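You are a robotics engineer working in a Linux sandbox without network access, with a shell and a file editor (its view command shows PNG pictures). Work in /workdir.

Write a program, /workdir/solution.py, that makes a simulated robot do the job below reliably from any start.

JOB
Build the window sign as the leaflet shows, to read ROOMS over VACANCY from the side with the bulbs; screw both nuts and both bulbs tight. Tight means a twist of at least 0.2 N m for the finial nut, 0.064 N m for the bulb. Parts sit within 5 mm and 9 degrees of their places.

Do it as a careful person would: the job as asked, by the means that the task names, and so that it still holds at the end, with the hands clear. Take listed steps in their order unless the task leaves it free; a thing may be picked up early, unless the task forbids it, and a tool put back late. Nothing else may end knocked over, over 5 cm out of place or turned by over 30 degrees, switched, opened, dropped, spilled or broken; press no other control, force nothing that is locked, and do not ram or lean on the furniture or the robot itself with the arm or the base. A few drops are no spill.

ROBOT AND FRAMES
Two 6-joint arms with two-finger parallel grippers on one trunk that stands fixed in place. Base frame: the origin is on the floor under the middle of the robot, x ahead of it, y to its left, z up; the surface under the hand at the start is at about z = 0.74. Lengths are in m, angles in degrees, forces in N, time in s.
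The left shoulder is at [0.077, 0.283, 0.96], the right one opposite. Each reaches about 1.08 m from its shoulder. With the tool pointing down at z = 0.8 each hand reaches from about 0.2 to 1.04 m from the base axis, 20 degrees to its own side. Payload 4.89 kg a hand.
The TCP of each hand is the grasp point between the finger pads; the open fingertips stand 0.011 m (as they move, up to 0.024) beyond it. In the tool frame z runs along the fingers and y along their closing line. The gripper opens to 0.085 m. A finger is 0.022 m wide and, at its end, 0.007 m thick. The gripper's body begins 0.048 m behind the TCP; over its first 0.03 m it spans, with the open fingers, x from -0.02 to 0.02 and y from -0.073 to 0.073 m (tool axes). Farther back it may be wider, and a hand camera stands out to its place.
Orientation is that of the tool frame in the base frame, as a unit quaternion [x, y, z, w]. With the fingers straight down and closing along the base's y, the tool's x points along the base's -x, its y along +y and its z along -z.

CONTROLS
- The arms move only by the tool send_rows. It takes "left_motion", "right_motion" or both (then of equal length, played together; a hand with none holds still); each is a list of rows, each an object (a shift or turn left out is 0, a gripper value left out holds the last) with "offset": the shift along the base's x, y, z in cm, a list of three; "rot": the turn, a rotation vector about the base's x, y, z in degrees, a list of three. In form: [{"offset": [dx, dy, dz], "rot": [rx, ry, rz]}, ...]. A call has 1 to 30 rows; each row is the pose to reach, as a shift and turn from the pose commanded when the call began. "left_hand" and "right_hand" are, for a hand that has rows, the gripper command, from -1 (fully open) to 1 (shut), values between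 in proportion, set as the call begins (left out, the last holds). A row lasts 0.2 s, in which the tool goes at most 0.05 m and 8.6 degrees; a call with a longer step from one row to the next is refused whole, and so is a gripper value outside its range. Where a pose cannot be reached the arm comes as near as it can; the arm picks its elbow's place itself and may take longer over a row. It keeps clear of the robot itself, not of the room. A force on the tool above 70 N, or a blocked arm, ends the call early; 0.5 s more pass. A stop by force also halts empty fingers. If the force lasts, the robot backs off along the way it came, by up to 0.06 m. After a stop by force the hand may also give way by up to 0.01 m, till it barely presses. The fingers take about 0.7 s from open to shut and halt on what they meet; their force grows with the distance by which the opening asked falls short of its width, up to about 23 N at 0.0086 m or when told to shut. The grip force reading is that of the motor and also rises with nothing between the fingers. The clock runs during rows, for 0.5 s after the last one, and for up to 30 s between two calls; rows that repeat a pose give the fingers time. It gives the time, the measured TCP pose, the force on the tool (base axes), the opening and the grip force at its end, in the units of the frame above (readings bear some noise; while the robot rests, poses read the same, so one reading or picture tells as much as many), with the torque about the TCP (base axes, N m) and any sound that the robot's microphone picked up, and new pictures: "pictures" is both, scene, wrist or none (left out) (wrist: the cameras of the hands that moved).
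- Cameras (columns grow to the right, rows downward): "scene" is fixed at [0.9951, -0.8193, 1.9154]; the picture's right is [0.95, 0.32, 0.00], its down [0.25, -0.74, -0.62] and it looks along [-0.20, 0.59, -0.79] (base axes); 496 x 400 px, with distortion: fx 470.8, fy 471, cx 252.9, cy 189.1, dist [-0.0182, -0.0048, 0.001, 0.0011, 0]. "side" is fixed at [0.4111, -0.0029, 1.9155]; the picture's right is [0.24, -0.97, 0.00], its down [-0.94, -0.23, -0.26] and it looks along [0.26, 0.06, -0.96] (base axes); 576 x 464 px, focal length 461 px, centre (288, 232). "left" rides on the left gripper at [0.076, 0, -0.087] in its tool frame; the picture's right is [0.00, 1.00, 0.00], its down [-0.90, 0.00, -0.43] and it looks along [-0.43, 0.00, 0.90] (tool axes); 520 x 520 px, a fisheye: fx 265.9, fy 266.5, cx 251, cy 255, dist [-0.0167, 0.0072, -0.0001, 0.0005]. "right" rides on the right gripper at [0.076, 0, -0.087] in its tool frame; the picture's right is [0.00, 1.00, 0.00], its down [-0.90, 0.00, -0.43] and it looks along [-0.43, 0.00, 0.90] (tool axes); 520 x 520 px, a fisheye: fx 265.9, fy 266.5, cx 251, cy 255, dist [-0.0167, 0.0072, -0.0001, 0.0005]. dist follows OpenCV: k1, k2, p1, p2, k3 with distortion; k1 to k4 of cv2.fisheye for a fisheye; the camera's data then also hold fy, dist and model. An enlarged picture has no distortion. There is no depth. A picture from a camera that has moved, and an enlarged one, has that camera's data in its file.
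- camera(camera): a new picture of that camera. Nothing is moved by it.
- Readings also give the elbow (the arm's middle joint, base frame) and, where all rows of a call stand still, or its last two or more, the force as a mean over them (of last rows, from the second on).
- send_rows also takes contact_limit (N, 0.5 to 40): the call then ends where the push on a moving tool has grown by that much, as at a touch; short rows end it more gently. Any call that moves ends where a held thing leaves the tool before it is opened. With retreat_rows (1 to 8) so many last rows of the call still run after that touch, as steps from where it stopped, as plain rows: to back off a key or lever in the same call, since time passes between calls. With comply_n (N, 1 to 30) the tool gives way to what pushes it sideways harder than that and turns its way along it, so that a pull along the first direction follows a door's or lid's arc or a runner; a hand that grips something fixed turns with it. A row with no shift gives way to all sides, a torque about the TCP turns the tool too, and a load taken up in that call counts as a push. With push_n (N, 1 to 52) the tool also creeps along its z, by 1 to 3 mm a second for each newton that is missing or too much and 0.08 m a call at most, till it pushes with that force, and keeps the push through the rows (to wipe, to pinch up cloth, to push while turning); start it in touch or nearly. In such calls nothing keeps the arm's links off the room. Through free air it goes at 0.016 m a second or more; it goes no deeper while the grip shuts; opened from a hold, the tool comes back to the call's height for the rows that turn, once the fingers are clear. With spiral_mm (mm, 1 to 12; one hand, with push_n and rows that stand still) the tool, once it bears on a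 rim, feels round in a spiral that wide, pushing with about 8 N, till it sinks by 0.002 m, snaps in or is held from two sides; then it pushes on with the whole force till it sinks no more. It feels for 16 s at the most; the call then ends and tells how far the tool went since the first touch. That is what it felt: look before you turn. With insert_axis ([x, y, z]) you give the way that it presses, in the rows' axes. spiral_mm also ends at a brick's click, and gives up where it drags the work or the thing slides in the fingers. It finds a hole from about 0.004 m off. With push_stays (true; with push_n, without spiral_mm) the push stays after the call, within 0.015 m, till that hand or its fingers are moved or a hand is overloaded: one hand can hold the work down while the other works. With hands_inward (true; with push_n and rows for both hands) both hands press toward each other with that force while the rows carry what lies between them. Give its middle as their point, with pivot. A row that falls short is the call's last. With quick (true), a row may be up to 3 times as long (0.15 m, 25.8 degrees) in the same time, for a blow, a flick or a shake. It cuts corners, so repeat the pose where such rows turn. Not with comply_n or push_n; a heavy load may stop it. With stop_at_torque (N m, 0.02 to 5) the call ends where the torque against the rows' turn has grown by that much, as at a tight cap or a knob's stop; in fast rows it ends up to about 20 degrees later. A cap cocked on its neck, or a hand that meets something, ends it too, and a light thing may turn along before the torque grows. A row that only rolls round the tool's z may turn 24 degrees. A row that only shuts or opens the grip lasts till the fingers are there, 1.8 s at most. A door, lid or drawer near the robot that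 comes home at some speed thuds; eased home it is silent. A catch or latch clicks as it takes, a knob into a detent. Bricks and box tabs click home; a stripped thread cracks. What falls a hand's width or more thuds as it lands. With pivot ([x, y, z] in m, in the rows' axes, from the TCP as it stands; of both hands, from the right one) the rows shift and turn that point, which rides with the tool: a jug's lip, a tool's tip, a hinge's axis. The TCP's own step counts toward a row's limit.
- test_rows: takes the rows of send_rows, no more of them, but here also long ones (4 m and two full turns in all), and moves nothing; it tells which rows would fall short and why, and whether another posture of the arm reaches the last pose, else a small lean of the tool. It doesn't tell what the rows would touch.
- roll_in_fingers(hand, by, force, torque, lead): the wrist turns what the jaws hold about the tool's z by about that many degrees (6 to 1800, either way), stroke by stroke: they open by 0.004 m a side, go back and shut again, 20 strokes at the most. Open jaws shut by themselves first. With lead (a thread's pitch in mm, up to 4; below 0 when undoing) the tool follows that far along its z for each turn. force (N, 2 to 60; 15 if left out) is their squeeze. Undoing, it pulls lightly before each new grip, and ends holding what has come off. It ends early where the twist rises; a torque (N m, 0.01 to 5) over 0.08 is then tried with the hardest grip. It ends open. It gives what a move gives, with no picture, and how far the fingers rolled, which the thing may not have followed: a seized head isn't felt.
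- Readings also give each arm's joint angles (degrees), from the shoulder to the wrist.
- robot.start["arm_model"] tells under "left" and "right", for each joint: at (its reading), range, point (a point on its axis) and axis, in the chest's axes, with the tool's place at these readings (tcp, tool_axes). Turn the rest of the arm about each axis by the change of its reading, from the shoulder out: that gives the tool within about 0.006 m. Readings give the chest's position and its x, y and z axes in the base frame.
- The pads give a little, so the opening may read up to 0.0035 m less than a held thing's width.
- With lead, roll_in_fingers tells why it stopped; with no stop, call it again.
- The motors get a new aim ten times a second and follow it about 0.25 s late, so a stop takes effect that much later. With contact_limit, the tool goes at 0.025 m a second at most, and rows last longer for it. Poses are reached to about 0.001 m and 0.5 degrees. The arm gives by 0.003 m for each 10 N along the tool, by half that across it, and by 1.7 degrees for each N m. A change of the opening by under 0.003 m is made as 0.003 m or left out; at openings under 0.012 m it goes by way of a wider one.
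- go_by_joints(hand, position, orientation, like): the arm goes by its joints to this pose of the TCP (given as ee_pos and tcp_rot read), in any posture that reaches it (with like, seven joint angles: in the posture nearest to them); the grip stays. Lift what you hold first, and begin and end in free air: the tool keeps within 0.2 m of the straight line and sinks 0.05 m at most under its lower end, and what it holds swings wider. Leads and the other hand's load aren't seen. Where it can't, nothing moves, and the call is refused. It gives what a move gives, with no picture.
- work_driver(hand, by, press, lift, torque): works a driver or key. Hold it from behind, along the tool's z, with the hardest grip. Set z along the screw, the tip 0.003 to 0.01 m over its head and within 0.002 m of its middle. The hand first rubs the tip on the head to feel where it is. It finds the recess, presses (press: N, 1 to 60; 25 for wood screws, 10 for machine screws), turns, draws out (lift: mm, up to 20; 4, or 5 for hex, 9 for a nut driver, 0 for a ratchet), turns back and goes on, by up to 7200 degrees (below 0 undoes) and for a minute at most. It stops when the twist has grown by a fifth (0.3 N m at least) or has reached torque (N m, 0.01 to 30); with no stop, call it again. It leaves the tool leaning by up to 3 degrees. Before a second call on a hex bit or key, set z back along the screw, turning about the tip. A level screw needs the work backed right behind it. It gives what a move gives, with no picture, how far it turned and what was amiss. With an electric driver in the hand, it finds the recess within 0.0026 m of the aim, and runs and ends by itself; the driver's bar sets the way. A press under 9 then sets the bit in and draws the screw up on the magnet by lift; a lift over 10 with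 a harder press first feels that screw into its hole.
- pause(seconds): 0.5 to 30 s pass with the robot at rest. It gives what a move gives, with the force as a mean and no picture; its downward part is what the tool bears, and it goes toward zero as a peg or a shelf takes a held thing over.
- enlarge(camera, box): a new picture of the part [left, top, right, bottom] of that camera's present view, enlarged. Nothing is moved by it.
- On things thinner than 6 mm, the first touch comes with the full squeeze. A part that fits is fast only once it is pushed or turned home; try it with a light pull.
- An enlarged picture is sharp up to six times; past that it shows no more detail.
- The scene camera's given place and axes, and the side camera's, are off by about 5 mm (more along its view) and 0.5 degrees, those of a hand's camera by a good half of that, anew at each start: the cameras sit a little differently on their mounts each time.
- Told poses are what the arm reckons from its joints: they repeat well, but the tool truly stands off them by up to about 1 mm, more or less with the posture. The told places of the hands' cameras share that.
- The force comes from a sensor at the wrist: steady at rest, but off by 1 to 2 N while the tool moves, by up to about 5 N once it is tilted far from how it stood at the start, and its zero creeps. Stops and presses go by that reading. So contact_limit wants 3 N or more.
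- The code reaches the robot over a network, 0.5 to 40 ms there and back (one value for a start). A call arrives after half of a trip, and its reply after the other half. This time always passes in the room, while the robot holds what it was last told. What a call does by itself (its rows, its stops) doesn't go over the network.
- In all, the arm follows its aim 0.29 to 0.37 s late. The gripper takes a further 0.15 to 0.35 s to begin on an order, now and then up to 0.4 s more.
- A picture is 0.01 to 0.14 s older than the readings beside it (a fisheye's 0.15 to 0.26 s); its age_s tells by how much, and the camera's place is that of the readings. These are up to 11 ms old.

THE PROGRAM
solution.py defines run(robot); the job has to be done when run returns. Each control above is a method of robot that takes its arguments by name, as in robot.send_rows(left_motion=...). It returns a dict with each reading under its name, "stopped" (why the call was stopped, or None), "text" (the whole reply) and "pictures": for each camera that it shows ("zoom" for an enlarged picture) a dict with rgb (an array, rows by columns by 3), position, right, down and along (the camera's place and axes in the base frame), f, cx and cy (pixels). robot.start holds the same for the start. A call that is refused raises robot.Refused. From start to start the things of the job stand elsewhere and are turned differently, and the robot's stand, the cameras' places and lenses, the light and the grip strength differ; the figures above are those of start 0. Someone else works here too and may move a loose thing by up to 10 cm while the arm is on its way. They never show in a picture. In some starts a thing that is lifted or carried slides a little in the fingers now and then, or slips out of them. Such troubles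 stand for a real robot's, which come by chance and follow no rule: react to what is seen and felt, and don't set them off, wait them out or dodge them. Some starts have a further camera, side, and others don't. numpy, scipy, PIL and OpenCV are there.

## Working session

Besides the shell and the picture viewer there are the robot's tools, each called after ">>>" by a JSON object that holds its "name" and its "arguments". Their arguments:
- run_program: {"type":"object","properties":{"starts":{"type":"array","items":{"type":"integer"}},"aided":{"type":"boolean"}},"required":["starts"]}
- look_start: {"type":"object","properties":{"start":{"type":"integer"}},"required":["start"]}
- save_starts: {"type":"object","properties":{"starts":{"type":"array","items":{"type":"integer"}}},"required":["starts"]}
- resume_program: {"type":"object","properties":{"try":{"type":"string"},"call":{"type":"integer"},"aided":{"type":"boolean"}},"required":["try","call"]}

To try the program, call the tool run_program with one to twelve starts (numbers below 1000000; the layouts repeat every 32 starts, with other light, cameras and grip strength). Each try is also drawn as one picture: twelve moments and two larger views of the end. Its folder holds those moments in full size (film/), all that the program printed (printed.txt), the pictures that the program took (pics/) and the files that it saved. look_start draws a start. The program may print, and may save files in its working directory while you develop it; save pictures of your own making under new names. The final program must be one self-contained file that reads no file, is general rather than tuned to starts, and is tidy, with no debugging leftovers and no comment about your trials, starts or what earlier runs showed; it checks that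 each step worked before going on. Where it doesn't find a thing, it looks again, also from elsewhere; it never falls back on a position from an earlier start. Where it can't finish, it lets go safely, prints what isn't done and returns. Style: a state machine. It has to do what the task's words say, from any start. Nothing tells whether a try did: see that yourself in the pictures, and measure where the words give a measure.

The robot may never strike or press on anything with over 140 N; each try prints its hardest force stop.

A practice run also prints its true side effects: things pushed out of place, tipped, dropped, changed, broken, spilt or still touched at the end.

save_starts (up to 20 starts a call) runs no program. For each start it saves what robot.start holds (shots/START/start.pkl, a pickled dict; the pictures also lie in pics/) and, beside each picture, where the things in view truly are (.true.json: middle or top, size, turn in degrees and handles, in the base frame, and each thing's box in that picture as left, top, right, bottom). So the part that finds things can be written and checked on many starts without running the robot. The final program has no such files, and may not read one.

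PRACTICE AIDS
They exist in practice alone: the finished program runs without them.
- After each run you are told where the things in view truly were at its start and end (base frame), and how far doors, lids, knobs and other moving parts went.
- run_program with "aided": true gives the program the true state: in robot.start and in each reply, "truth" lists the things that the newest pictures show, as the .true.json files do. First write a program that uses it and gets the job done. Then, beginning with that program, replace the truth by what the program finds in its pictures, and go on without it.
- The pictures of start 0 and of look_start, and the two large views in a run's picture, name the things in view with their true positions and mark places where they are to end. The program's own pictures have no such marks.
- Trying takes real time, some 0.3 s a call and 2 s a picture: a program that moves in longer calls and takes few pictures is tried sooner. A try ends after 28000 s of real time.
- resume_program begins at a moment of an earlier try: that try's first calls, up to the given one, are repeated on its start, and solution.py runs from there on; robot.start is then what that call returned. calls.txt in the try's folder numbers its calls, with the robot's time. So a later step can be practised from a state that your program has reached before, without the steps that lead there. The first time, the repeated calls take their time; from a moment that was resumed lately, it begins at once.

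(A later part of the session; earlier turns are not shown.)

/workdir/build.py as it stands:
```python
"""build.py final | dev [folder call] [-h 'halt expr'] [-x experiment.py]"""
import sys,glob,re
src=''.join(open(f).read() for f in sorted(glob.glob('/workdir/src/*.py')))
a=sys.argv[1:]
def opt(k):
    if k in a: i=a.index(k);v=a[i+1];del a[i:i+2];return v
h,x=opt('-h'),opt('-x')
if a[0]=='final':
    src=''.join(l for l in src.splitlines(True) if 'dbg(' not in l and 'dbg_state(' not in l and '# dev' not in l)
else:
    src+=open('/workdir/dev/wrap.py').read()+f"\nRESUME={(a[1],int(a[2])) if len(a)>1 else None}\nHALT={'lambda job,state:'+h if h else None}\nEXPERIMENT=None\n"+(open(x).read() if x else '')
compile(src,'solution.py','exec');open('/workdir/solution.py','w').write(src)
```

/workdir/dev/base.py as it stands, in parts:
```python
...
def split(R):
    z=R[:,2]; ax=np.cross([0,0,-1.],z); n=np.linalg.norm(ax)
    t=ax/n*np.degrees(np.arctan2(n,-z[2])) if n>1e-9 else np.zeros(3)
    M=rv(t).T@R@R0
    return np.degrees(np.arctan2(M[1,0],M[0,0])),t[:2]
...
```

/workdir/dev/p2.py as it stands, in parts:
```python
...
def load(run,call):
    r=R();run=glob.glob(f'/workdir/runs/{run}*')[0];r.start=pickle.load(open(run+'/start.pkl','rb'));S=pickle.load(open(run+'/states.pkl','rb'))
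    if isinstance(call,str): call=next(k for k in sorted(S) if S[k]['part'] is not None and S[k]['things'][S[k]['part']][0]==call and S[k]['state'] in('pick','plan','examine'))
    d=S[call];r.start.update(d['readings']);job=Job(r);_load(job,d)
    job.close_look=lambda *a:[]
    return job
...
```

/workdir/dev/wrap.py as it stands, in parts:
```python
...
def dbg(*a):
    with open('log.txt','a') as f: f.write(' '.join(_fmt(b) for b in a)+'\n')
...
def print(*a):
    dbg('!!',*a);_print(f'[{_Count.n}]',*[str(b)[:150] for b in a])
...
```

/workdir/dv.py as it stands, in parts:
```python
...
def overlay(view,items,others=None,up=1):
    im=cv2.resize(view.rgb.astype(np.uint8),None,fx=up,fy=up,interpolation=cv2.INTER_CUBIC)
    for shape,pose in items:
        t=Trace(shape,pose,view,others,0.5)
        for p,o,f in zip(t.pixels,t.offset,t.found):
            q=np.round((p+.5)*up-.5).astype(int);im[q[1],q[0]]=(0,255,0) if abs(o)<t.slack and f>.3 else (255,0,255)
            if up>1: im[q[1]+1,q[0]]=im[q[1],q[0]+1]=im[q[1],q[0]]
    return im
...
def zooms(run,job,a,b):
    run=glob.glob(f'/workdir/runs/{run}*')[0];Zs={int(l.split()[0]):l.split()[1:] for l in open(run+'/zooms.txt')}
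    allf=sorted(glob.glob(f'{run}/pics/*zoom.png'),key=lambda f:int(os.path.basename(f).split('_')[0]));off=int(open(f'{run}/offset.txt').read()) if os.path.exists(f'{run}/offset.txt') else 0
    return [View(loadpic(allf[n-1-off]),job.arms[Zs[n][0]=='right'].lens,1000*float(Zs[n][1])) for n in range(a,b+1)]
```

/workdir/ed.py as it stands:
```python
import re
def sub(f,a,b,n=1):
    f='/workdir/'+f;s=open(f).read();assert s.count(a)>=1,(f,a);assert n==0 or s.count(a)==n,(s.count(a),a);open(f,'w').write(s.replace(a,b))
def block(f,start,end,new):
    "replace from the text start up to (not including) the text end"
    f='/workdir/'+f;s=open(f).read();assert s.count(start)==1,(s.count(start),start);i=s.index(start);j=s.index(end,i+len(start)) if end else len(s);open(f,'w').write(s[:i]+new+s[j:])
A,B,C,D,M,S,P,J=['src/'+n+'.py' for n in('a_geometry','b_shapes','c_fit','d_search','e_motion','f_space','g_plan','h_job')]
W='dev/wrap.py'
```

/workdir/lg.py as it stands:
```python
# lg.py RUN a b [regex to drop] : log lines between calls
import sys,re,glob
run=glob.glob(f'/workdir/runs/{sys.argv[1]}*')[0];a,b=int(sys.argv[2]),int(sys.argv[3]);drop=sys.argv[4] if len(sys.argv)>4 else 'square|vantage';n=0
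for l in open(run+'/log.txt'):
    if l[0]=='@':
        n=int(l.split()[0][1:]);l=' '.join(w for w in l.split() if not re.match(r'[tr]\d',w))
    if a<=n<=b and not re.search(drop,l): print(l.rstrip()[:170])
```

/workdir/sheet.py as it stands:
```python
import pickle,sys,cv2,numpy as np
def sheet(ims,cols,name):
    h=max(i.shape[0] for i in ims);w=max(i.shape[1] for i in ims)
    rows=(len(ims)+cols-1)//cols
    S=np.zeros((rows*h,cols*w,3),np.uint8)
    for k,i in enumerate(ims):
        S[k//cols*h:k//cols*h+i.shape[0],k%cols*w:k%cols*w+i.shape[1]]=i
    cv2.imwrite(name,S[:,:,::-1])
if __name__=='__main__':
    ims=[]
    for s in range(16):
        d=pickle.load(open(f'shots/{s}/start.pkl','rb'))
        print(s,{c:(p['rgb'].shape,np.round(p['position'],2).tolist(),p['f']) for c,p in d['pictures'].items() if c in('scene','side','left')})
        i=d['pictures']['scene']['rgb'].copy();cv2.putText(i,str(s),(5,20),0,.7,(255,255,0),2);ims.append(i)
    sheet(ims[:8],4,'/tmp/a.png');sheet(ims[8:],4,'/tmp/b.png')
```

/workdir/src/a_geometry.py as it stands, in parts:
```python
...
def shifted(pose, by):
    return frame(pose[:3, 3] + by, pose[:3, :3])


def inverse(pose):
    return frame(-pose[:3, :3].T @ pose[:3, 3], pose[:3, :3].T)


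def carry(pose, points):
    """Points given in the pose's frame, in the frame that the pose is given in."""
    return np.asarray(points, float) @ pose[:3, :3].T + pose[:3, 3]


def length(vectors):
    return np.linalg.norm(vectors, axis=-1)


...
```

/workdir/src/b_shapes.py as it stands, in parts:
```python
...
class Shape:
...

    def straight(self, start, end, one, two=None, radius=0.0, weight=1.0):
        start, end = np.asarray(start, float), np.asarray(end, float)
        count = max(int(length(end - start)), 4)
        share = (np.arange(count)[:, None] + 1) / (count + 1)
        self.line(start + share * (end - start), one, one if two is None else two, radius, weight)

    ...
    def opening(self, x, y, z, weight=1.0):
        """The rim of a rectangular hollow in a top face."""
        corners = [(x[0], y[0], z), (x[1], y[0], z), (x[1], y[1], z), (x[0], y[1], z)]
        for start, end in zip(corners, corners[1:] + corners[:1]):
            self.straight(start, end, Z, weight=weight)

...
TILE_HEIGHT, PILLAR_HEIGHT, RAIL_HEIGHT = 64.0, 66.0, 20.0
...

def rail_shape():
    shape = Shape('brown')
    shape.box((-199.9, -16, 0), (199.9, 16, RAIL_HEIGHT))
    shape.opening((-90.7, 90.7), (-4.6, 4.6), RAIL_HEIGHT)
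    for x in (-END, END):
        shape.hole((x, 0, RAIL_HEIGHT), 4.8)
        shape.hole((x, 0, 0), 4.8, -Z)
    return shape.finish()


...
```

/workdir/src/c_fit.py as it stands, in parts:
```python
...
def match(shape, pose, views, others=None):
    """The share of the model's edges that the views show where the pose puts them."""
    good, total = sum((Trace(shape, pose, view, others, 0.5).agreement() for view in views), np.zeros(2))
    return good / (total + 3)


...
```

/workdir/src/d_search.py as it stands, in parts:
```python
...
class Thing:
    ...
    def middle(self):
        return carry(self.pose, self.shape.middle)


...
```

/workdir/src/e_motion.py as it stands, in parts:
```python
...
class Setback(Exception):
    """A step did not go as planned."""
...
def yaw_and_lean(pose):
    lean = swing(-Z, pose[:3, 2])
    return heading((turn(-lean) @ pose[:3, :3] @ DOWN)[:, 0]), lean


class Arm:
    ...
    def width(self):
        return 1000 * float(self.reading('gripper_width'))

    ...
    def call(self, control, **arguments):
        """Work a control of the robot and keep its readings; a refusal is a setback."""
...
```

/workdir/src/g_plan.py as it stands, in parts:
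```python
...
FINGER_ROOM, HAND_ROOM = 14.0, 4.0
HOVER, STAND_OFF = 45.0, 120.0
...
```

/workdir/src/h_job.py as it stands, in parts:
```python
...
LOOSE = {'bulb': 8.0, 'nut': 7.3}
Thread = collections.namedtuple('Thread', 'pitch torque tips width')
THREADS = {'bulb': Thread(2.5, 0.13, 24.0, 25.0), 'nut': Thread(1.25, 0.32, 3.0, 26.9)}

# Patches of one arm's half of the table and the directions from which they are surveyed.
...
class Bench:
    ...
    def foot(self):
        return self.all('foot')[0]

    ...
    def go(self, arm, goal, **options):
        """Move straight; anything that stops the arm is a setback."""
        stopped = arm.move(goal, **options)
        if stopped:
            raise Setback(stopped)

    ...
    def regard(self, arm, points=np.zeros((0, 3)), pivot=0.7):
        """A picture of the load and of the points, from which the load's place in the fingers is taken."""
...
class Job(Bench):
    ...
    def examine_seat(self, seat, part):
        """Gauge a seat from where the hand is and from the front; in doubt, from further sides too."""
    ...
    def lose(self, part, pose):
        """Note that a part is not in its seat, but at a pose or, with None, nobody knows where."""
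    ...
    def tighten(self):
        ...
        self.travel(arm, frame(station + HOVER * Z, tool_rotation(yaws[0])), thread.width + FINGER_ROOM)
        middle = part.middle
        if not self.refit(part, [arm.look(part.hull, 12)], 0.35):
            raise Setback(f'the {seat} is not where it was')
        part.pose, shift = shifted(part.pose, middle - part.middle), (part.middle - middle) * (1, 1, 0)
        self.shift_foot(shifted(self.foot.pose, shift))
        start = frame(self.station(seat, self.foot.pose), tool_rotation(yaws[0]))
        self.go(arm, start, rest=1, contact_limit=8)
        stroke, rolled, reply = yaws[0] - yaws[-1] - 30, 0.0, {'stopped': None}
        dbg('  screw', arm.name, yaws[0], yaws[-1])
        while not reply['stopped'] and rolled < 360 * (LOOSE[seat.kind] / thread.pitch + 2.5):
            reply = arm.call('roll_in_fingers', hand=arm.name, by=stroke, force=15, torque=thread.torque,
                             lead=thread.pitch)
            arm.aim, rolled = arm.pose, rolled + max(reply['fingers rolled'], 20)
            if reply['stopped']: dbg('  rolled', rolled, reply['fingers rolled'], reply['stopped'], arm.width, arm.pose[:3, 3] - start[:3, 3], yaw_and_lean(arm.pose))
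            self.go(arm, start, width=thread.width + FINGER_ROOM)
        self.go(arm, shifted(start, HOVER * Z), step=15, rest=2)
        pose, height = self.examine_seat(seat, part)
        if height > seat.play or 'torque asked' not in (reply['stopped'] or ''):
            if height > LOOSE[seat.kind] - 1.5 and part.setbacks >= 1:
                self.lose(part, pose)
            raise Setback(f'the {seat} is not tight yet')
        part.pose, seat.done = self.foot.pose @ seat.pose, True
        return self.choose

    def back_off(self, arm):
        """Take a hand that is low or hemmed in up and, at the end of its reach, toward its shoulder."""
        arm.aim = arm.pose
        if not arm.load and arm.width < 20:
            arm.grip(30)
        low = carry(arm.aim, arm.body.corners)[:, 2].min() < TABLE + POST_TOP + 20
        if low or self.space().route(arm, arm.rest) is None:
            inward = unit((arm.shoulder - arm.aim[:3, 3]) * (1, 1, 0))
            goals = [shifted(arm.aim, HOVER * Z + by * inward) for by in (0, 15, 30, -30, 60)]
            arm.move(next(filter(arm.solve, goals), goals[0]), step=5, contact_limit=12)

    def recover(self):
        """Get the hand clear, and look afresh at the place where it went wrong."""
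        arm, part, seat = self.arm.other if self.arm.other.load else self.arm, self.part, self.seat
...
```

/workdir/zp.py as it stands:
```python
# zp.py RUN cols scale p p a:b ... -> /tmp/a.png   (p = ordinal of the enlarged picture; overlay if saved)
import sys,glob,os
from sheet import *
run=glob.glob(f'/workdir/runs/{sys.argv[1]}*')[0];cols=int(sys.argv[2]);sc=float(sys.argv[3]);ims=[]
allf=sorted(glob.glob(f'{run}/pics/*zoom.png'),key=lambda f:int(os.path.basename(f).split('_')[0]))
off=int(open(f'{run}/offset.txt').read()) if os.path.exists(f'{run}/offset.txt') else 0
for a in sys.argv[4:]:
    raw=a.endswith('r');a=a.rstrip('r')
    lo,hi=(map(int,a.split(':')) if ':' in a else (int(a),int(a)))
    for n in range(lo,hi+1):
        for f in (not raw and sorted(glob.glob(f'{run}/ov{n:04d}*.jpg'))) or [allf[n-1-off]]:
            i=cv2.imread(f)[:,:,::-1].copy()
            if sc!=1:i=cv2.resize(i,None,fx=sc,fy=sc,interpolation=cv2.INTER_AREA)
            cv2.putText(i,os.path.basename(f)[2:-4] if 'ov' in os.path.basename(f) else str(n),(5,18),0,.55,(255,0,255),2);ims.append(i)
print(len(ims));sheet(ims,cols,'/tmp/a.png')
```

```bash
cd /workdir && python - <<'E'
from ed import *
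sub(J,"""Thread = collections.namedtuple('Thread', 'pitch torque tips width')
THREADS = {'bulb': Thread(2.5, 0.13, 24.0, 25.0), 'nut': Thread(1.25, 0.32, 3.0, 26.9)}
""","""
# For screwing: the pitch, the most and the least torque to ask (N m), the fingertips' height and the part's width.
Thread = collections.namedtuple('Thread', 'pitch torques tips width')
THREADS = {'bulb': Thread(2.5, (0.13, 0.1), 24.0, 25.0), 'nut': Thread(1.25, (0.32, 0.23), 3.0, 26.9)}
""")
block(J,"        stroke, rolled, reply = yaws[0]","    def back_off(self, arm):",'''        dbg('  screw', arm.name, yaws[0], yaws[-1])
        left = middle[2] - carry(self.foot.pose @ seat.pose, part.shape.middle)[2]
        tight = self.screw(arm, thread, yaws[0] - yaws[-1] - 30, 360 * max(left, 0) / thread.pitch)
        self.go(arm, shifted(start, HOVER * Z), step=15, rest=2)
        pose, height = self.examine_seat(seat, part)
        if height > seat.play or not tight:
            if height > LOOSE[seat.kind] - 1.5 and part.setbacks >= 1:
                self.lose(part, pose)
            raise Setback(f'the {seat} is not tight yet')
        part.pose, seat.done = self.foot.pose @ seat.pose, True
        return self.choose

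    def screw(self, arm, thread, stroke, due):
        """Roll the part between the fingers; tells whether the twist rose to the torque asked.

        Past the angle at which the part is due to be down, less and less is asked, since a weak grip slips first.
        """
        start, rolled = arm.aim, 0.0
        while rolled < due + 1100:
            torque = float(np.interp(rolled, (due, due + 550), thread.torques))
            reply = arm.call('roll_in_fingers', hand=arm.name, by=stroke, force=15, torque=torque, lead=thread.pitch)
            arm.aim, rolled = arm.pose, rolled + max(reply['fingers rolled'], 20)
            if reply['stopped']: dbg('  rolled', rolled, due, torque, reply['fingers rolled'], reply['stopped'], arm.width, arm.pose[:3, 3] - start[:3, 3], yaw_and_lean(arm.pose))
            self.go(arm, start, width=thread.width + FINGER_ROOM)
            if reply['stopped']:
                return 'torque asked' in reply['stopped']
        return False

''')
E
python lg.py 031_start142 530 700 'square|vantage' | cut -c1-190 | head -90
```

```text
@532 p173 insert rail
  regard [-0.24 -0.11 1.85] [0.01 -0.85 -0.13] 0.93 0.93 31.90
  regard [0.15 -0.04 0.88] [0.01 -0.1 0.01] 0.95 0.95 31.90
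  sight foot [-0.01 0.03 -0.02] -0.02 0.76
  peck 0 [0.2 0.4 -38.66] [0.44 -0.08 0.04]
  lowered 28.13 [-0.09 1.49] [0.05 0.14 -0.02] [-0.2 2.2 -1.7] [-0.15 -0.02 0]
  lowered 20.43 [-0.49 1.19] [0.53 0.14 -0.02] [0.3 1.4 1] [-0.09 0.06 0.01]
  regard [0 0.03 0.41] [0 0.13 0.02] 0.96 0.96 31.90
  height 21.58
@547 p176 deliver rail
@547 p176 approach rail
  regard [-4.87 0.11 2.04] [0.05 9.87 -0.01] 0.36 0.95 31.90
  sight foot [-0.78 -7.22 -0.09] -0.02 0.49
@551 p178 insert rail
  regard [0 0 0] [0.01 -0.06 0.02] 0.96 0.96 31.90
  regard [-0.01 0.03 -0.06] [0.01 -0.03 -0.01] 0.93 0.93 31.90
  sight foot [0.92 -0.03 -0.05] -0.22 0.76
  peck 1 [1 0.09 -39.68] [-0.02 -0.06 0.26]
  lowered 31.50 [-0.09 -0.07] [0.01 0.07 -0.01] [0.3 0.2 1.9] [-0.02 0.06 0]
  regard [-0 -0.09 -0.02] [-0.02 0 -0.12] 0.92 0.92 31.90
  height 31.85
@563 p181 deliver rail
@563 p181 approach rail
  regard [-0.04 0.03 -0.28] [-0 -0.02 -0.05] 0.96 0.96 31.90
  sight foot [-0.3 0.54 0.01] -0.08 0.85
@567 p183 insert rail
  regard [0.02 -0.01 0.13] [0.01 -0.01 0.02] 0.95 0.95 31.90
  regard [0.01 -0.02 0.08] [0 -0 0.01] 0.96 0.96 31.90
  sight foot [0.35 0.1 0.01] -0.14 0.87
  peck 2 [0.08 2.08 -39.55] [0.01 -0.11 0.11]
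  lowered 31.63 [0.21 0.41] [0.08 -0.07 -0.13] [0.4 0.4 1.7] [-0.09 0.1 0.04]
  regard [0 -0.02 0.02] [-0 0.01 -0.03] 0.93 0.93 31.90
  height 32.04
@579 p186 deliver rail
@579 p186 approach rail
  regard [2.43 0 3.53] [-0 -3.34 -0.03] 0.62 0.94 31.90
  sight foot [0.5 -0.33 -0.05] -0.03 0.89
@583 p188 insert rail
  regard [0.02 0.02 0.22] [0 0.01 0.02] 0.94 0.94 31.90
  regard [0.01 -0.06 0.09] [-0 0.05 0.02] 0.93 0.93 31.90
  sight foot [0.17 0.02 -0.01] -0.06 0.91
  peck 3 [0.34 -1.65 -39.05] [-0.24 -0.26 0.06]
  lowered 31.12 [0.35 0.03] [0.07 -0.03 -0.01] [-0.5 -0.2 1.6] [0.18 -0.02 0.05]
  regard [0.02 0.06 0.17] [-0 -0.23 -0.04] 0.92 0.92 31.90
  height 32.29
@595 p191 deliver rail
@595 p191 approach rail
  regard [-0.02 0.01 -0.18] [0 -0.08 -0.03] 0.96 0.96 31.90
  sight foot [-0.01 0.23 -0.01] -0.03 0.87
@599 p193 insert rail
  regard [0.01 -0.04 0.09] [0 -0.05 0.03] 0.94 0.94 31.90
  regard [0 -0.04 0] [0 -0.01 0.03] 0.92 0.92 31.90
  sight foot [0.1 0.03 -0.01] -0.04 0.87
  peck 4 [-1.42 0.15 -39.56] [-0.01 0.03 0.13]
  lowered 31.34 [-0.02 0.29] [-0.11 0.13 0.03] [0.3 1.2 1.7] [-0.21 0.06 0.04]
  regard [-0 0.04 -0.03] [0 -0.01 0.01] 0.94 0.94 31.90
  height 32.46
@611 p196 deliver rail
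@611 p196 approach rail
  regard [-0.02 0 -0.18] [0 -0.08 -0.01] 0.94 0.94 31.90
  sight foot [-0.15 -0.24 0] 0.00 0.86
@615 p198 insert rail
  regard [0.01 0.01 0.1] [0 -0.05 0.04] 0.93 0.93 31.90
  regard [0 0 0.02] [0 -0.04 0.01] 0.94 0.94 31.90
  sight foot [0.08 -0.03 0.02] -0.01 0.87
  peck 5 [2.35 0.39 -39.42] [0.03 -0.02 0.08]
  lowered 31.50 [-0.46 -0.28] [0.04 -0.04 0.07] [0.2 0.7 1.7] [-0.13 0.04 0.03]
  regard [-0 -0.01 -0.02] [-0 -0.04 0.03] 0.94 0.94 31.90
  height 31.99
!! insert: the rail does not go into its seat
@627 p201 recover rail
  gone ()
@639 p205 deliver rail
@640 p205 set_down rail
  regard [0.01 -0.03 0.11] [-0 0.08 0.01] 0.95 0.95 31.90
@649 p207 choose rail
@649 p207 examine rail
  refit rail [546.48 -60.06 749.14] [-0.35 -5.41 0.91] [0 -0 0.32] 0.99 T[0.1 -0.5 0.1] 81/0
  round 504.00 (429.50,429.88,506.03)
@653 p209 plan rail
  plan right rail 2.56 pick (81.36,[-0 -0 0]) place [743.88 -46.88 832.96] (88.26,[-0 -0 0]) [0 0 2]
@653 p209 pick rail
  refit rail [546.12 -65.47 750.05] [-0.38 0.08 0.03] [-0 0 -0.03] 0.99 T[-0.3 -0.4 0.1] 81/0
  shut 31.90 [0.4 1.1 1] 31.20
  regard [0.1 -0.13 0.45] [-0 -0.04 -0] 0.97 0.97 31.90
@661 p211 deliver rail
@661 p211 approach rail
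  regard [-0.05 0.07 -0.1] [0.01 0.03 -0.07] 0.95 0.95 31.90
  sight foot [-0.21 -0.25 0.04] 0.04 0.86
@665 p213 insert rail
```

```bash
cd /workdir && python zp.py 031_start142 3 0.7 175:178 180 181 && grep -h "lowered\|^@.*insert" runs/03[01]_*/log.txt runs/024_*/log.txt | awk '/insert/{k=$6; if(s!="" && pk=="rail") print s; s=""; pk=k} /lowered/{s=s" "$2} END{if(pk=="rail")print s}' | tr '\n' ';'
```

```text
8
 -0.28; 19.23 -0.07; -0.34; 0.09; 19.23 0.03; 20.44 0.24; 9.12 0.32; 0.28; 30.05 8.45 1.25; 18.77 -0.13; 1.03; 0.00; 0.19; -0.34; 28.13 20.43; 31.50; 31.63; 31.12; 31.34; 31.50; 0.75; 9.97 0.07; 27.09 17.89 7.59 3.69 -0.21; -0.03; 1.14; 18.73 -0.07; -0.20;
```

View /tmp/a.png

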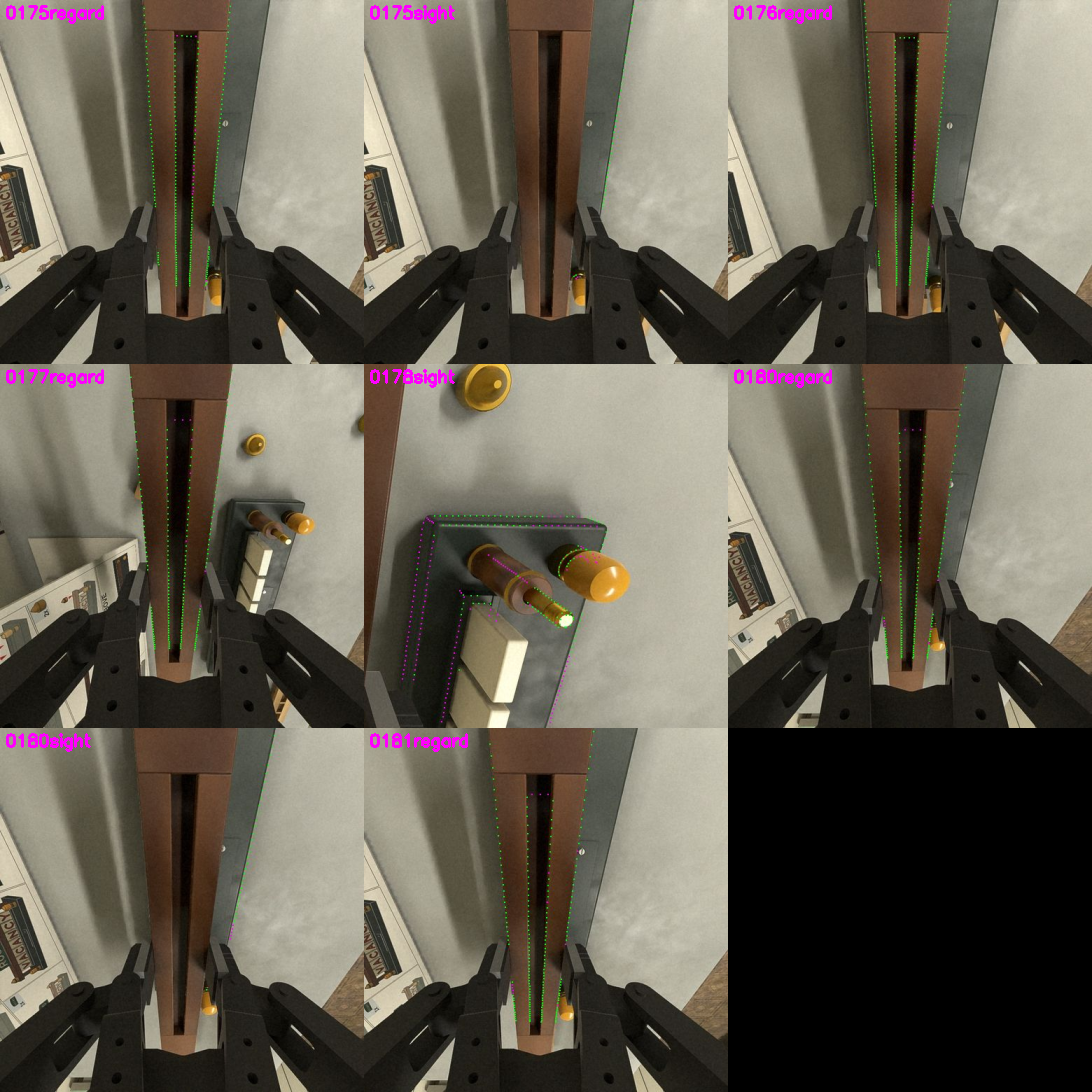

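```bash
cd /workdir && cat dev/p2.py | head -40; grep -n "def zooms" -A22 dv.py
```

```text
import sys;sys.path.insert(0,'/workdir')
from dv import *
import dv
src=open('/workdir/dev/wrap.py').read();exec(src[src.index('def _load'):src.index('_STATES={}')])
class R: pass
def load(run,call):
    r=R();run=glob.glob(f'/workdir/runs/{run}*')[0];r.start=pickle.load(open(run+'/start.pkl','rb'));S=pickle.load(open(run+'/states.pkl','rb'))
    if isinstance(call,str): call=next(k for k in sorted(S) if S[k]['part'] is not None and S[k]['things'][S[k]['part']][0]==call and S[k]['state'] in('pick','plan','examine'))
    d=S[call];r.start.update(d['readings']);job=Job(r);_load(job,d)
    job.close_look=lambda *a:[]
    return job
def show(job):
    t=time.time()
    try: st=job.plan().__name__
    except Setback as e: st=str(e)
    m=job.move
    s=f'{st} {time.time()-t:.0f}s '
    if st=='pick': s+=f'{job.part.kind} {m.arm.name[0]} w{m.grip.width:.0f} c{m.cost:.0f} seat={job.seat} lean {length(yaw_and_lean(m.start@m.grip.tool)[1]):.0f}'+(f'>{length(yaw_and_lean(m.goal@m.grip.tool)[1]):.0f} tilt>{tilt_of(m.goal):.0f}' if m.goal is not None else ' across')
    return st,s
if __name__=='__main__':
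    for k in PINCHES: t=time.time();print(k,len(grips(k)),round(time.time()-t,1),end='; ')
    print()
    job=load('024_start35',456);print(show(job)[1])
    rng=np.random.default_rng(int(sys.argv[2]))
    for kind in sys.argv[3:]:
        for rest in rests_of(kind)+([resting('tile',180*X)] if kind=='tile' else []):
            job=load(sys.argv[1],kind);part=job.part
            for _ in range(200):
                pose=frame((rng.uniform(520,950),rng.uniform(-450,450),0),turn(rng.uniform(0,360)*Z))@rest
                if Space(job.but(part)).gap(part.shape.solids,pose)>0.5: break
            part.pose=pose;print(kind,turn_of(rest).round(),part.middle.round(),'gap',round(Space(job.but(part)).gap(part.shape.solids,pose)))
            for step in range(4):
                job.part=part;st,s=show(job);print('    ',s)
                if st!='pick' or job.seat: break
                job.part.pose=job.move.goal
22:def zooms(run,job,a,b):
23-    run=glob.glob(f'/workdir/runs/{run}*')[0];Zs={int(l.split()[0]):l.split()[1:] for l in open(run+'/zooms.txt')}
24-    allf=sorted(glob.glob(f'{run}/pics/*zoom.png'),key=lambda f:int(os.path.basename(f).split('_')[0]));off=int(open(f'{run}/offset.txt').read()) if os.path.exists(f'{run}/offset.txt') else 0
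25-    return [View(loadpic(allf[n-1-off]),job.arms[Zs[n][0]=='right'].lens,1000*float(Zs[n][1])) for n in range(a,b+1)]
```

```bash
cd /workdir && python - <<'E'
from ed import *
sub(B,"""    def straight(self, start, end, one, two=None, radius=0.0, weight=1.0):
        start, end = np.asarray(start, float), np.asarray(end, float)
        count = max(int(length(end - start)), 4)
""","""    def straight(self, start, end, one, two=None, radius=0.0, weight=1.0, spacing=1.0):
        start, end = np.asarray(start, float), np.asarray(end, float)
        count = max(int(length(end - start) / spacing), 4)
""")
sub(B,"""def rail_shape():
""","""def rail_shape():
    \"\"\"The ends of the slot count for much, since little else tells where a held rail is along its length.\"\"\"
""")
sub(B,"""    shape.opening((-90.7, 90.7), (-4.6, 4.6), RAIL_HEIGHT)
""","""    shape.opening((-90.7, 90.7), (-4.6, 4.6), RAIL_HEIGHT)
    for x in (-90.7, 90.7):
        shape.straight((x, -3.5, RAIL_HEIGHT), (x, 3.5, RAIL_HEIGHT), Z, weight=2.0, spacing=0.2)
""")
E
head -21 dv.py; cat > dev/t_rail.py <<'E'
from p2 import *
def reg(job,view):
    arm=next(a for a in job.arms if a.load);arm.look=lambda *a,**k:view
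    job.regard(arm);return arm
for run,call,pics in (('031_start142',547,(177,179,180,181,182)),('031_start142',532,(174,175,176)),('031_start142',579,(187,189,190))):
    job=load(run,call)
    for n in pics:
        arm=reg(job,zooms(run,job,n,n)[0]);print(n,arm.grasp[:3,3].round(1),inverse(arm.grasp)[:3,3].round(1))
E
python build.py final; cd dev; python t_rail.py 2>&1 | tail -30
```

```text
import glob,pickle,sys,time
def dbg(*a):
    if VERBOSE: print(*a)
VERBOSE=False
exec(''.join(open(f).read() for f in sorted(glob.glob('/workdir/src/*.py'))))
from sheet import sheet
np.set_printoptions(precision=2,suppress=True,linewidth=170)
def overlay(view,items,others=None,up=1):
    im=cv2.resize(view.rgb.astype(np.uint8),None,fx=up,fy=up,interpolation=cv2.INTER_CUBIC)
    for shape,pose in items:
        t=Trace(shape,pose,view,others,0.5)
        for p,o,f in zip(t.pixels,t.offset,t.found):
            q=np.round((p+.5)*up-.5).astype(int);im[q[1],q[0]]=(0,255,0) if abs(o)<t.slack and f>.3 else (255,0,255)
            if up>1: im[q[1]+1,q[0]]=im[q[1],q[0]+1]=im[q[1],q[0]]
    return im
def rest(x,y,yaw,z=0): return frame((x,y,TABLE+z),turn(yaw*Z))
import json,os
def loadpic(f):
    d=json.load(open(f[:-4]+'.json'));d['rgb']=cv2.imread(f)[:,:,::-1].copy();return d
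def tru(t): return ''
def dbg_view(*a): pass
177 [ 1.6 -0.  29.5] [-3.3 -0.  29.3]
179 [ 1.6 -0.  29.5] [-3.2 -0.  29.3]
180 [ 1.5  0.  29.4] [-3.2 -0.1 29.3]
181 [ 1.5 -0.1 29.4] [-3.2  0.  29.2]
182 [ 1.5 -0.1 29.1] [-3.2  0.  29. ]
174 [ 0.7 -0.1 26.8] [ 0.9  0.1 26.8]
175 [ 1.  -0.2 28. ] [ 1.3  0.2 27.9]
176 [ 1.  -0.1 28.4] [ 1.3  0.1 28.4]
187 [ 2.8 -0.1 33.4] [-0.7  0.  33.5]
189 [ 2.8 -0.1 33.6] [-0.8  0.  33.7]
190 [ 2.8 -0.1 33.7] [-0.7  0.1 33.8]
```

```bash
cd /workdir/dev && cat > t_rail.py <<'E'
from p2 import *
ims=[]
for run,call,pics in (('031_start142',547,(177,180)),('031_start142',579,(187,))):
    job=load(run,call)
    for n in pics:
        view=zooms(run,job,n,n)[0];arm=next(a for a in job.arms if a.load);arm.look=lambda *a,**k:view
        job.regard(arm);view=zooms(run,job,n,n)[0];ims.append(overlay(view,[(arm.load.shape,arm.load.pose)],up=2)[:400,330:730])
sheet(ims,3,'/tmp/a.png')
E
python t_rail.py
```

```text
(no output)
```

View /tmp/a.png

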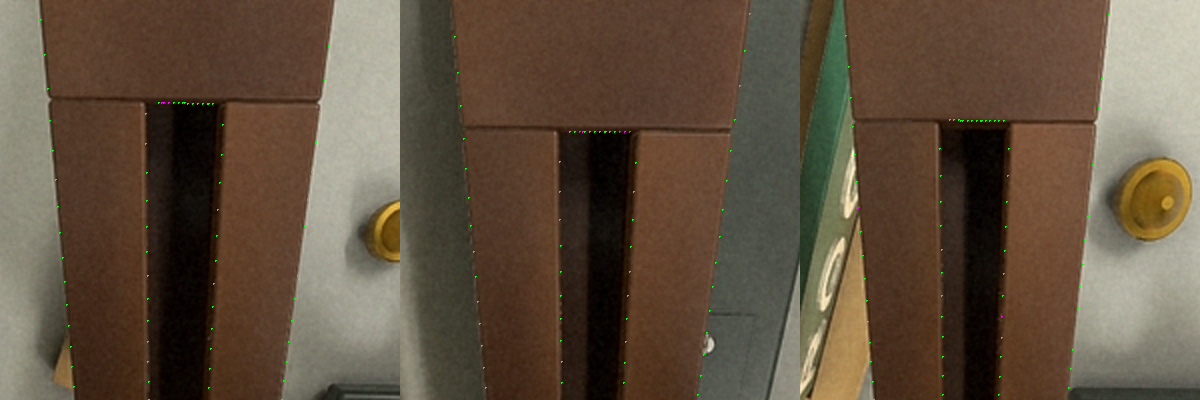

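```bash
cd /workdir/dev && cat > t_rail.py <<'E'
from p2 import *
import re
for run in sorted(glob.glob('/workdir/runs/03[01]_*')):
    name=os.path.basename(run);L=open(run+'/log.txt').read().splitlines()
    l=next(l for l in L if re.match(r'@.*insert rail',l));call,p=int(l.split()[0][1:]),int(l.split()[1][1:])
    job=load(name,call);arm=next(a for a in job.arms if a.load);old=arm.grasp.copy();sgn=np.sign(old[0,0])
    for n in (p+1,p+2):
        view=zooms(name,job,n,n)[0];arm.look=lambda *a,**k:view;job.regard(arm)
    i=L.index(l);low=[x.split()[1] for x in L[i:i+22] if 'lowered' in x];reg=[x for x in L[i:i+12] if 'regard' in x][:2]
    o=sum(np.array([float(v) for v in x.split('[')[1].split(']')[0].split()]) for x in reg)
    print(name,'old',(old[:3,3]+o).round(1),'new',arm.grasp[:3,3].round(1),'tilt',round(np.degrees(arm.grasp[2,0]*sgn),2),low)
E
python t_rail.py
```

```text
030_start104 old [ 0.7  0.4 26.2] new [ 0.7  0.4 26.2] tilt -0.04 ['-0.28']
030_start105 old [ 0.5 -0.2 26.3] new [ 0.5 -0.2 26.3] tilt -0.13 ['19.23', '-0.07']
030_start106 old [ 0.9  0.1 27.2] new [ 1.   0.1 27.2] tilt -0.21 ['-0.34']
030_start107 old [ 0.9 -0.2 26.8] new [ 0.9 -0.2 26.8] tilt -0.24 ['0.09']
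030_start108 old [-0.5  0.3 26. ] new [-0.5  0.3 26. ] tilt -0.12 ['19.23', '0.03']
030_start109 old [-0.2  0.4 26.9] new [-0.2  0.4 26.9] tilt -0.19 ['20.44', '0.24']
030_start96 old [ 0.2  0.1 24.8] new [ 0.2  0.1 24.8] tilt -0.27 ['9.12', '0.32']
030_start97 old [ 0.  -0.  29.1] new [ 0.  -0.  29.2] tilt -0.05 ['0.28']
031_start130 old [ 0.   0.1 25.1] new [ 0.1  0.1 25.1] tilt -0.57 ['30.05', '8.45', '1.25']
031_start131 old [ 0.4  0.4 26.4] new [ 0.4  0.4 26.4] tilt -0.2 ['18.77', '-0.13']
031_start132 old [ 0.1  0.7 30.3] new [ 0.   0.7 30.3] tilt 0.6 ['1.03']
031_start133 old [-0.  -0.1 26.5] new [ 0.  -0.1 26.5] tilt -0.14 ['0.00']
031_start134 old [ 0.6  0.3 27.3] new [ 0.6  0.3 27.3] tilt -0.06 ['0.19']
031_start135 old [ 0.1  0.2 27.6] new [ 0.1  0.2 27.6] tilt 0.11 ['-0.34']
031_start142 old [-0.6 -0.2 28. ] new [ 1.  -0.2 28. ] tilt 0.66 ['28.13', '20.43', '31.50']
031_start143 old [-2.7  0.1 30.9] new [-2.7  0.1 30.9] tilt 14.81 ['9.97', '0.07']
```

```bash
cd /workdir && python lg.py 031_start131 255 400 'square|vantage' | cut -c1-170 | head -70
```

```text
@257 p75 plan tile Y
  plan left tile Y 36.89 pick (-16.36,[8.45 28.79 -0]) place [801.68 -213.84 767.81] (85.42,[-29.91 2.41 0]) [4 0 37.07]
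@257 p75 pick tile Y
  refit tile [698.8 353.87 771.37] [-0.83 -0.71 -0.25] [0 -0 0.19] 0.97 T[-1 -0.8 -0.9] 164/0
  shut 13.50 [0.8 -0.1 0] 24.90
  regard [0 -0.85 0.14] [-0.09 0.02 -0.01] 0.94 0.94 13.50
@265 p77 deliver tile Y
@265 p77 approach tile Y
  regard [0.13 0.11 -0.19] [-0.02 -0.04 0.06] 0.84 0.84 13.50
  sight foot [-0.13 -1.29 -0.05] -0.05 0.82
@270 p79 insert tile Y
  regard [-0.01 0.04 2.69] [-0.01 2.32 0.05] 0.73 0.87 13.50
  regard [0.02 0 -0.04] [-0 0.01 0.01] 0.93 0.93 13.50
@273 p81 deliver tile Y
  regard [-0.1 -0.02 0.15] [-0.01 0.04 0.01] 0.94 0.94 13.50
  glance [-0.91 0.14 -0.03] [0.01 -0.56 -0] 0.93 31.60 0.34 T[-1.4 -0.8 0.7] -180/0
  regard [0.3 0.17 -0.4] [0.03 -0 -0.02] 0.77 0.77 13.50
@282 p84 approach tile Y
  regard [0.41 -0.01 -0.5] [0.01 -0.08 -0.02] 0.90 0.90 13.50
  sight foot [-0.1 -0.15 -0.06] -0.04 0.88
@286 p86 insert tile Y
  regard [0.14 -0.04 -0.11] [0.01 -0 -0.02] 0.87 0.87 13.50
  regard [0.06 0.01 -0.08] [0.01 0.01 -0.02] 0.87 0.87 13.50
  sight foot [0.09 -0.01 -0.06] -0.02 0.85
  peck 0 [0.26 0.16 -16.58] [0.08 -0.05 0.01]
  lowered 0.45 [0.55 0.38] [-0 -0.01 0.03] [-0.2 0.9 2.2] [-0.11 -0.01 -0.01]
  regard [0 -0.01 0.03] [0 0.04 -0.01] 0.86 0.86 13.50
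  height 0.55
@295 p89 inspect tile Y
  gauge tile Y [-1.16 -0.17 10.03] [-2.21 -0.08 -0.06] 0.60
!! inspect: the tile Y does not sit
@298 p91 recover tile Y
  gone ()
@309 p95 choose tile Y
@309 p95 examine tile
  refit tile [841.22 402.25 771.97] [1.46 1.81 -0.62] [-0 0 -0.36] 0.96 T[0.7 0.1 -0.6] 125/0
  read V [0 0 0] 0.57 0.11
@316 p97 plan tile V
  plan left tile V 3.33 pick (-55.08,[-0 0 0]) place [823.37 53.79 767.6] (85.30,[-0.01 0.01 0]) [0 0 36]
@316 p97 pick tile V
  refit tile [842.68 404.06 771.35] [-2.23 -0.1 0.59] [0 -0 0.13] 0.99 T[-1.6 -0 -0.1] 125/0
  shut 13.50 [0.7 -0.1 0] 24.50
  regard [0.2 -0.65 -0.33] [-0.41 -0.11 0.05] 0.92 0.92 13.50
@324 p99 deliver tile V
@324 p99 approach tile V
  regard [0.23 0 -0.23] [-0.1 -0.17 0.07] 0.97 0.97 13.50
  sight foot [-0.56 -0.54 -0.04] -0.01 0.93
@329 p101 insert tile V
  regard [0.17 -0.02 -0.13] [0 0.01 0.08] 0.97 0.97 13.50
  regard [0.08 0 -0.09] [0 -0.01 0.03] 0.96 0.96 13.50
  sight foot [-0.12 0.15 -0.05] -0.06 0.94
  peck 0 [0.09 0.17 -16.94] [-0.11 0.19 0.1]
  lowered 0.60 [-0.09 0.07] [-0.1 0.24 0.13] [0.2 0.3 1.4] [-0.01 0.05 0.01]
  regard [0.01 0.05 -0.04] [0 -0 -0] 0.92 0.92 13.50
  height 0.30
@338 p104 inspect tile V
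  gauge tile V [-1.15 -0.9 -1.48] [-1.19 -0.47 0.56] 0.85
@341 p106 choose tile V
@341 p106 examine tile
  refit tile [860.59 316.86 771.98] [-0.98 0.37 -0.32] [0 0 -1.42] 0.80 T[-0.4 0.2 -0.3] -90/0
  read N [0 0 0] 0.74 0.13
@345 p108 plan tile N
  plan left tile N 17.53 pick (89.38,[-15 0.16 0]) place [807.89 -126.02 767.53] (85.23,[-14.95 1.26 0]) [2.07 0 36.27]
@345 p108 pick tile N
  refit tile [859.61 317.24 771.66] [1.29 -0.83 -0.72] [-0 0 0.1] 0.98 T[0.9 -0.6 -1.1] -90/0
  shut 13.50 [0.8 -1 0.7] 24.50
  regard [0.07 -0.56 -0.82] [-0.35 0.12 -0.04] 0.84 0.84 13.50
@353 p110 deliver tile N
@353 p110 approach tile N
  regard [0.54 -0.07 -0.68] [-0.09 -0.18 0.02] 0.95 0.95 13.50
```

```bash
cd /workdir && python lg.py 031_start135 490 700 'square|vantage|sight|peck|round|height' | cut -c1-190 | head -90
```

```text
@490 p149 choose pillar
@490 p149 examine pillar
  refit pillar [944.23 -327.82 772.92] [-0.88 0.2 -0.07] [-0 -0 -0] 0.86 T[0.3 -0.6 -0.1] -117/0
@496 p151 plan pillar
  plan right left pillar 48.38 pick (-89.46,[29.94 0.17 -0]) place [841.87 119.75 766.85] (-96.00,[29.82 -3.16 0]) [-2 0 40.54]
@496 p151 pick pillar
  refit pillar [943.42 -327.67 772.78] [-0.12 1.29 0.38] [0.06 0.11 -0.03] 0.95 T[0.3 0.6 0.2] -117/0
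  shut 20.30 [0.5 1 2] 20.90
!! pick: stopped in row 3 (right hand): the held thing left the tool; the commanded pose is now the measured one
@503 p152 recover pillar
  gone ()
  found pillar [944.66 -328.9 773] [-0 -0 0.24] 0.91 T[1.7 -0.9 0] -126/0
@514 p156 choose pillar
@514 p156 examine pillar
  refit pillar [944.66 -328.9 773] [-0.45 0.38 -0.09] [-0 -0 0.01] 0.86 T[1.2 -0.5 -0.1] -126/0
@519 p158 plan pillar
  plan right left pillar 48.42 pick (-94.81,[29.89 -2.52 0]) place [841.87 119.75 766.85] (-96.00,[29.82 -3.16 0]) [-2 0 40.54]
@519 p158 pick pillar
  refit pillar [944.21 -328.52 772.91] [-0.21 0.89 0.56] [0 0 -0.05] 0.94 T[1 0.4 0.5] -126/0
  shut 20.30 [0.7 1.2 2.3] 20.80
  regard [0.95 0.1 0.67] [0.04 0.04 0.02] 0.95 0.95 20.30
@527 p160 deliver pillar
@527 p160 approach pillar
  SOUND (heard: thud)
  TRUE 528 pillar [992 -232 750] 146.00 90
!! approach: stopped in row 6 (right hand): the held thing left the tool; the commanded pose is now the measured one
@528 p160 recover pillar
  gone ()
  found pillar [867.22 -451.91 773] [-0 0 -0.27] 0.54 T[25.2 -207.9 -28] -147/0
@540 p164 choose pillar
@540 p164 examine pillar
  refit pillar [867.22 -451.91 773] [-2.23 -2.21 -0] [0 -0 0] 0.08 T[23 -210.1 -28] -147/0
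  found pillar [841.96 -480.16 744.38] [100.63 1.01 22.49] 0.60 T[-0 -236.2 -56.6] -147/0
@552 p169 plan pillar
  note plan B None 99.70
@552 p169 draw_out pillar
!! draw_out: the pillar cannot be reached
@552 p169 recover pillar
  gone ()
@561 p173 choose pillar
@561 p173 examine pillar
  refit pillar [841.96 -480.16 744.38] [-0.55 0.84 0.23] [-0.1 -0.03 -0.12] 0.56 T[-0.6 -235.3 -56.4] -147/0
  short of pillar (([836 -456 752],0.44),([838 -464 752],0.42),([841 -475 768],0.31))
!! examine: the pillar is not where it was
@574 p178 recover pillar
  gone ()
  short of pillar (([979 -254 773],0.43),([837 -462 773],0.38),([815 -369 773],0.36))
  found pillar [993.57 -233.41 750.51] [11.85 105.36 93.26] 0.80 T[1.6 -2.4 0.5] 146/90
  found pillar [824.46 -407.54 751.46] [89.5 11.16 11.16] 0.59 T[-17.5 -163.5 -49.5] -147/0
  found pillar [835.93 -470.75 767.44] [89.55 10.51 10.51] 0.43 T[-6.1 -226.8 -33.6] -147/0
  found pillar [992.98 -232.26 751.51] [33.37 107.63 107.63] 0.56 T[1 -1.3 1.5] 146/90
@590 p185 choose pillar
@590 p185 examine pillar
  refit pillar [992.98 -232.26 751.51] [0.97 -0.28 -0.25] [-0 0 -0.36] 0.64 T[2 -1.5 1.3] 146/90
  found pillar [993.02 -232.07 752.39] [78.89 -41.83 -10.01] 0.59 T[1 -1.1 2.4] 146/90
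@602 p190 plan pillar
  plan right left pillar 115.82 pick (62.06,[30.25 -34.78 0]) place [841.87 119.75 766.85] (-95.99,[44.73 -4.73 0]) [2.83 0 46.83]
@602 p190 pick pillar
  refit pillar [993.02 -232.07 752.39] [-0.13 0.1 -1.99] [0.54 -0.37 -0.23] 0.85 T[0.9 -1 0.4] 146/90
  shut 20.00 [0.7 1.2 3.2] 20.80
  regard [-0.94 0.06 0.03] [-0.01 -0.36 -0.01] 0.92 0.92 20.00
@610 p192 deliver pillar
@610 p192 approach pillar
  SOUND (heard: thud, thud)
  TRUE 612 pillar [1005 69 753] -62.00 89
!! approach: stopped in row 7 (right hand): the held thing left the tool; the commanded pose is now the measured one
@612 p192 recover pillar
  TRUE 613 pillar [1006 73 750] -60.00 90
  gone ()
  short of pillar (([1000 68 773],0.34),([813 242 773],0.34),([813 217 773],0.33))
  found pillar [1008.12 71.59 748.62] [87.97 -35.88 -59.93] 0.81 T[2.1 -1.4 -1.4] -60/90
  found pillar [634.9 -120.25 767.45] [2.94 125.92 125.92] 0.58 T[-207.1 123.7 -33.6] -147/0
  found pillar [638.06 -46.81 767.45] [2.79 125.99 125.99] 0.50 T[-203.9 197.2 -33.6] -147/0
  found pillar [1007.23 71.84 749.77] [67.43 -56.68 -34.38] 0.55 T[1.2 -1.2 -0.2] -60/90
@636 p199 choose pillar
@636 p199 examine pillar
  refit pillar [1007.23 71.84 749.77] [0.01 -0.07 -0.37] [0.98 -1.76 0.7] 0.70 T[1.2 -1.2 -0.6] -60/90
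  found pillar [1007.63 71.89 748.66] [68.88 -59.89 -30.45] 0.68 T[1.6 -1.1 -1.3] -60/90
@651 p204 plan pillar
  note plan B (left,20.90,90.00) 89.85
@651 p204 pick pillar
  refit pillar [1007.63 71.89 748.66] [-0.37 0.21 0.41] [0.14 -0.25 0.03] 0.73 T[1.3 -0.9 -0.9] -60/90
  shut 20.00 [-0.8 -1 0.7] 20.70
  regard [-0.3 -0.09 -0.15] [-0 0.06 0.01] 0.78 0.78 20.00
@659 p206 deliver pillar
@659 p206 set_down pillar
  regard [0.07 0.04 -0.16] [-0 0.06 0.01] 0.77 0.77 20.00
@669 p208 choose pillar
@669 p208 examine pillar
  refit pillar [755 480 751.44] [0.59 -2.24 -0.07] [0 -0 -0.35] 0.51 T[-0.4 -0.2 1.4] 120/90
```

```bash
cd /workdir && python lg.py 031_start135 669 720 'square|vantage|sight|peck|round|height' | cut -c1-190 | head -24; python zp.py 031_start135 4 0.55 165 174 187 191 201 205 210 91r
```

```text
@669 p208 choose pillar
@669 p208 examine pillar
  refit pillar [755 480 751.44] [0.59 -2.24 -0.07] [0 -0 -0.35] 0.51 T[-0.4 -0.2 1.4] 120/90
  found pillar [756.8 477.06 748.13] [52.37 90.45 90.82] 0.68 T[0.8 -0.9 -1.9] 120/90
@680 p213 plan pillar
  plan left left pillar 66.21 pick (29.89,[15.04 -26.17 0]) place [841.84 119.77 832.85] (68.98,[-56.03 21.49 0]) [0 0 44]
@680 p213 pick pillar
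  refit pillar [756.8 477.07 748.13] [-1.3 -0.22 1.15] [-0.09 0.16 0.07] 0.86 T[-0.5 -1.1 -0.7] 120/90
  shut 20.90 [-0.8 -0.5 1.4] 20.40
  regard [-0.11 -0.01 -0.39] [0.08 -0.22 0.14] 0.84 0.84 20.90
@688 p215 deliver pillar
@688 p215 approach pillar
  regard [0.02 -0.05 -0.14] [0.07 0.01 0.12] 0.85 0.85 20.90
@692 p217 insert pillar
  regard [0.02 -0.04 -0.02] [0.04 0.02 0.07] 0.83 0.83 20.90
  regard [-0.14 0.03 0.13] [0.01 -0.11 0.01] 0.78 0.78 20.90
  lowered 0.41 [-0.12 0.65] [-0.05 -0.06 -0.09] [-1.3 3.2 0.3] [-0.4 0.17 0.31]
  regard [0.1 -0.12 -0.12] [-0.03 0.12 -0.06] 0.83 0.83 20.90
@702 p220 inspect pillar
  gauge left pillar [-0.24 0.56 0.77] [0.13 0.3 -0] 0.76
@705 p222 choose pillar
@705 p222 examine rail
  refit rail [609.77 -94.7 749.83] [-0.29 -0.4 -0.11] [-0 -0 -0.15] 0.99 T[0.5 -1.1 -0.3] -92/0
@709 p224 plan rail
8
```

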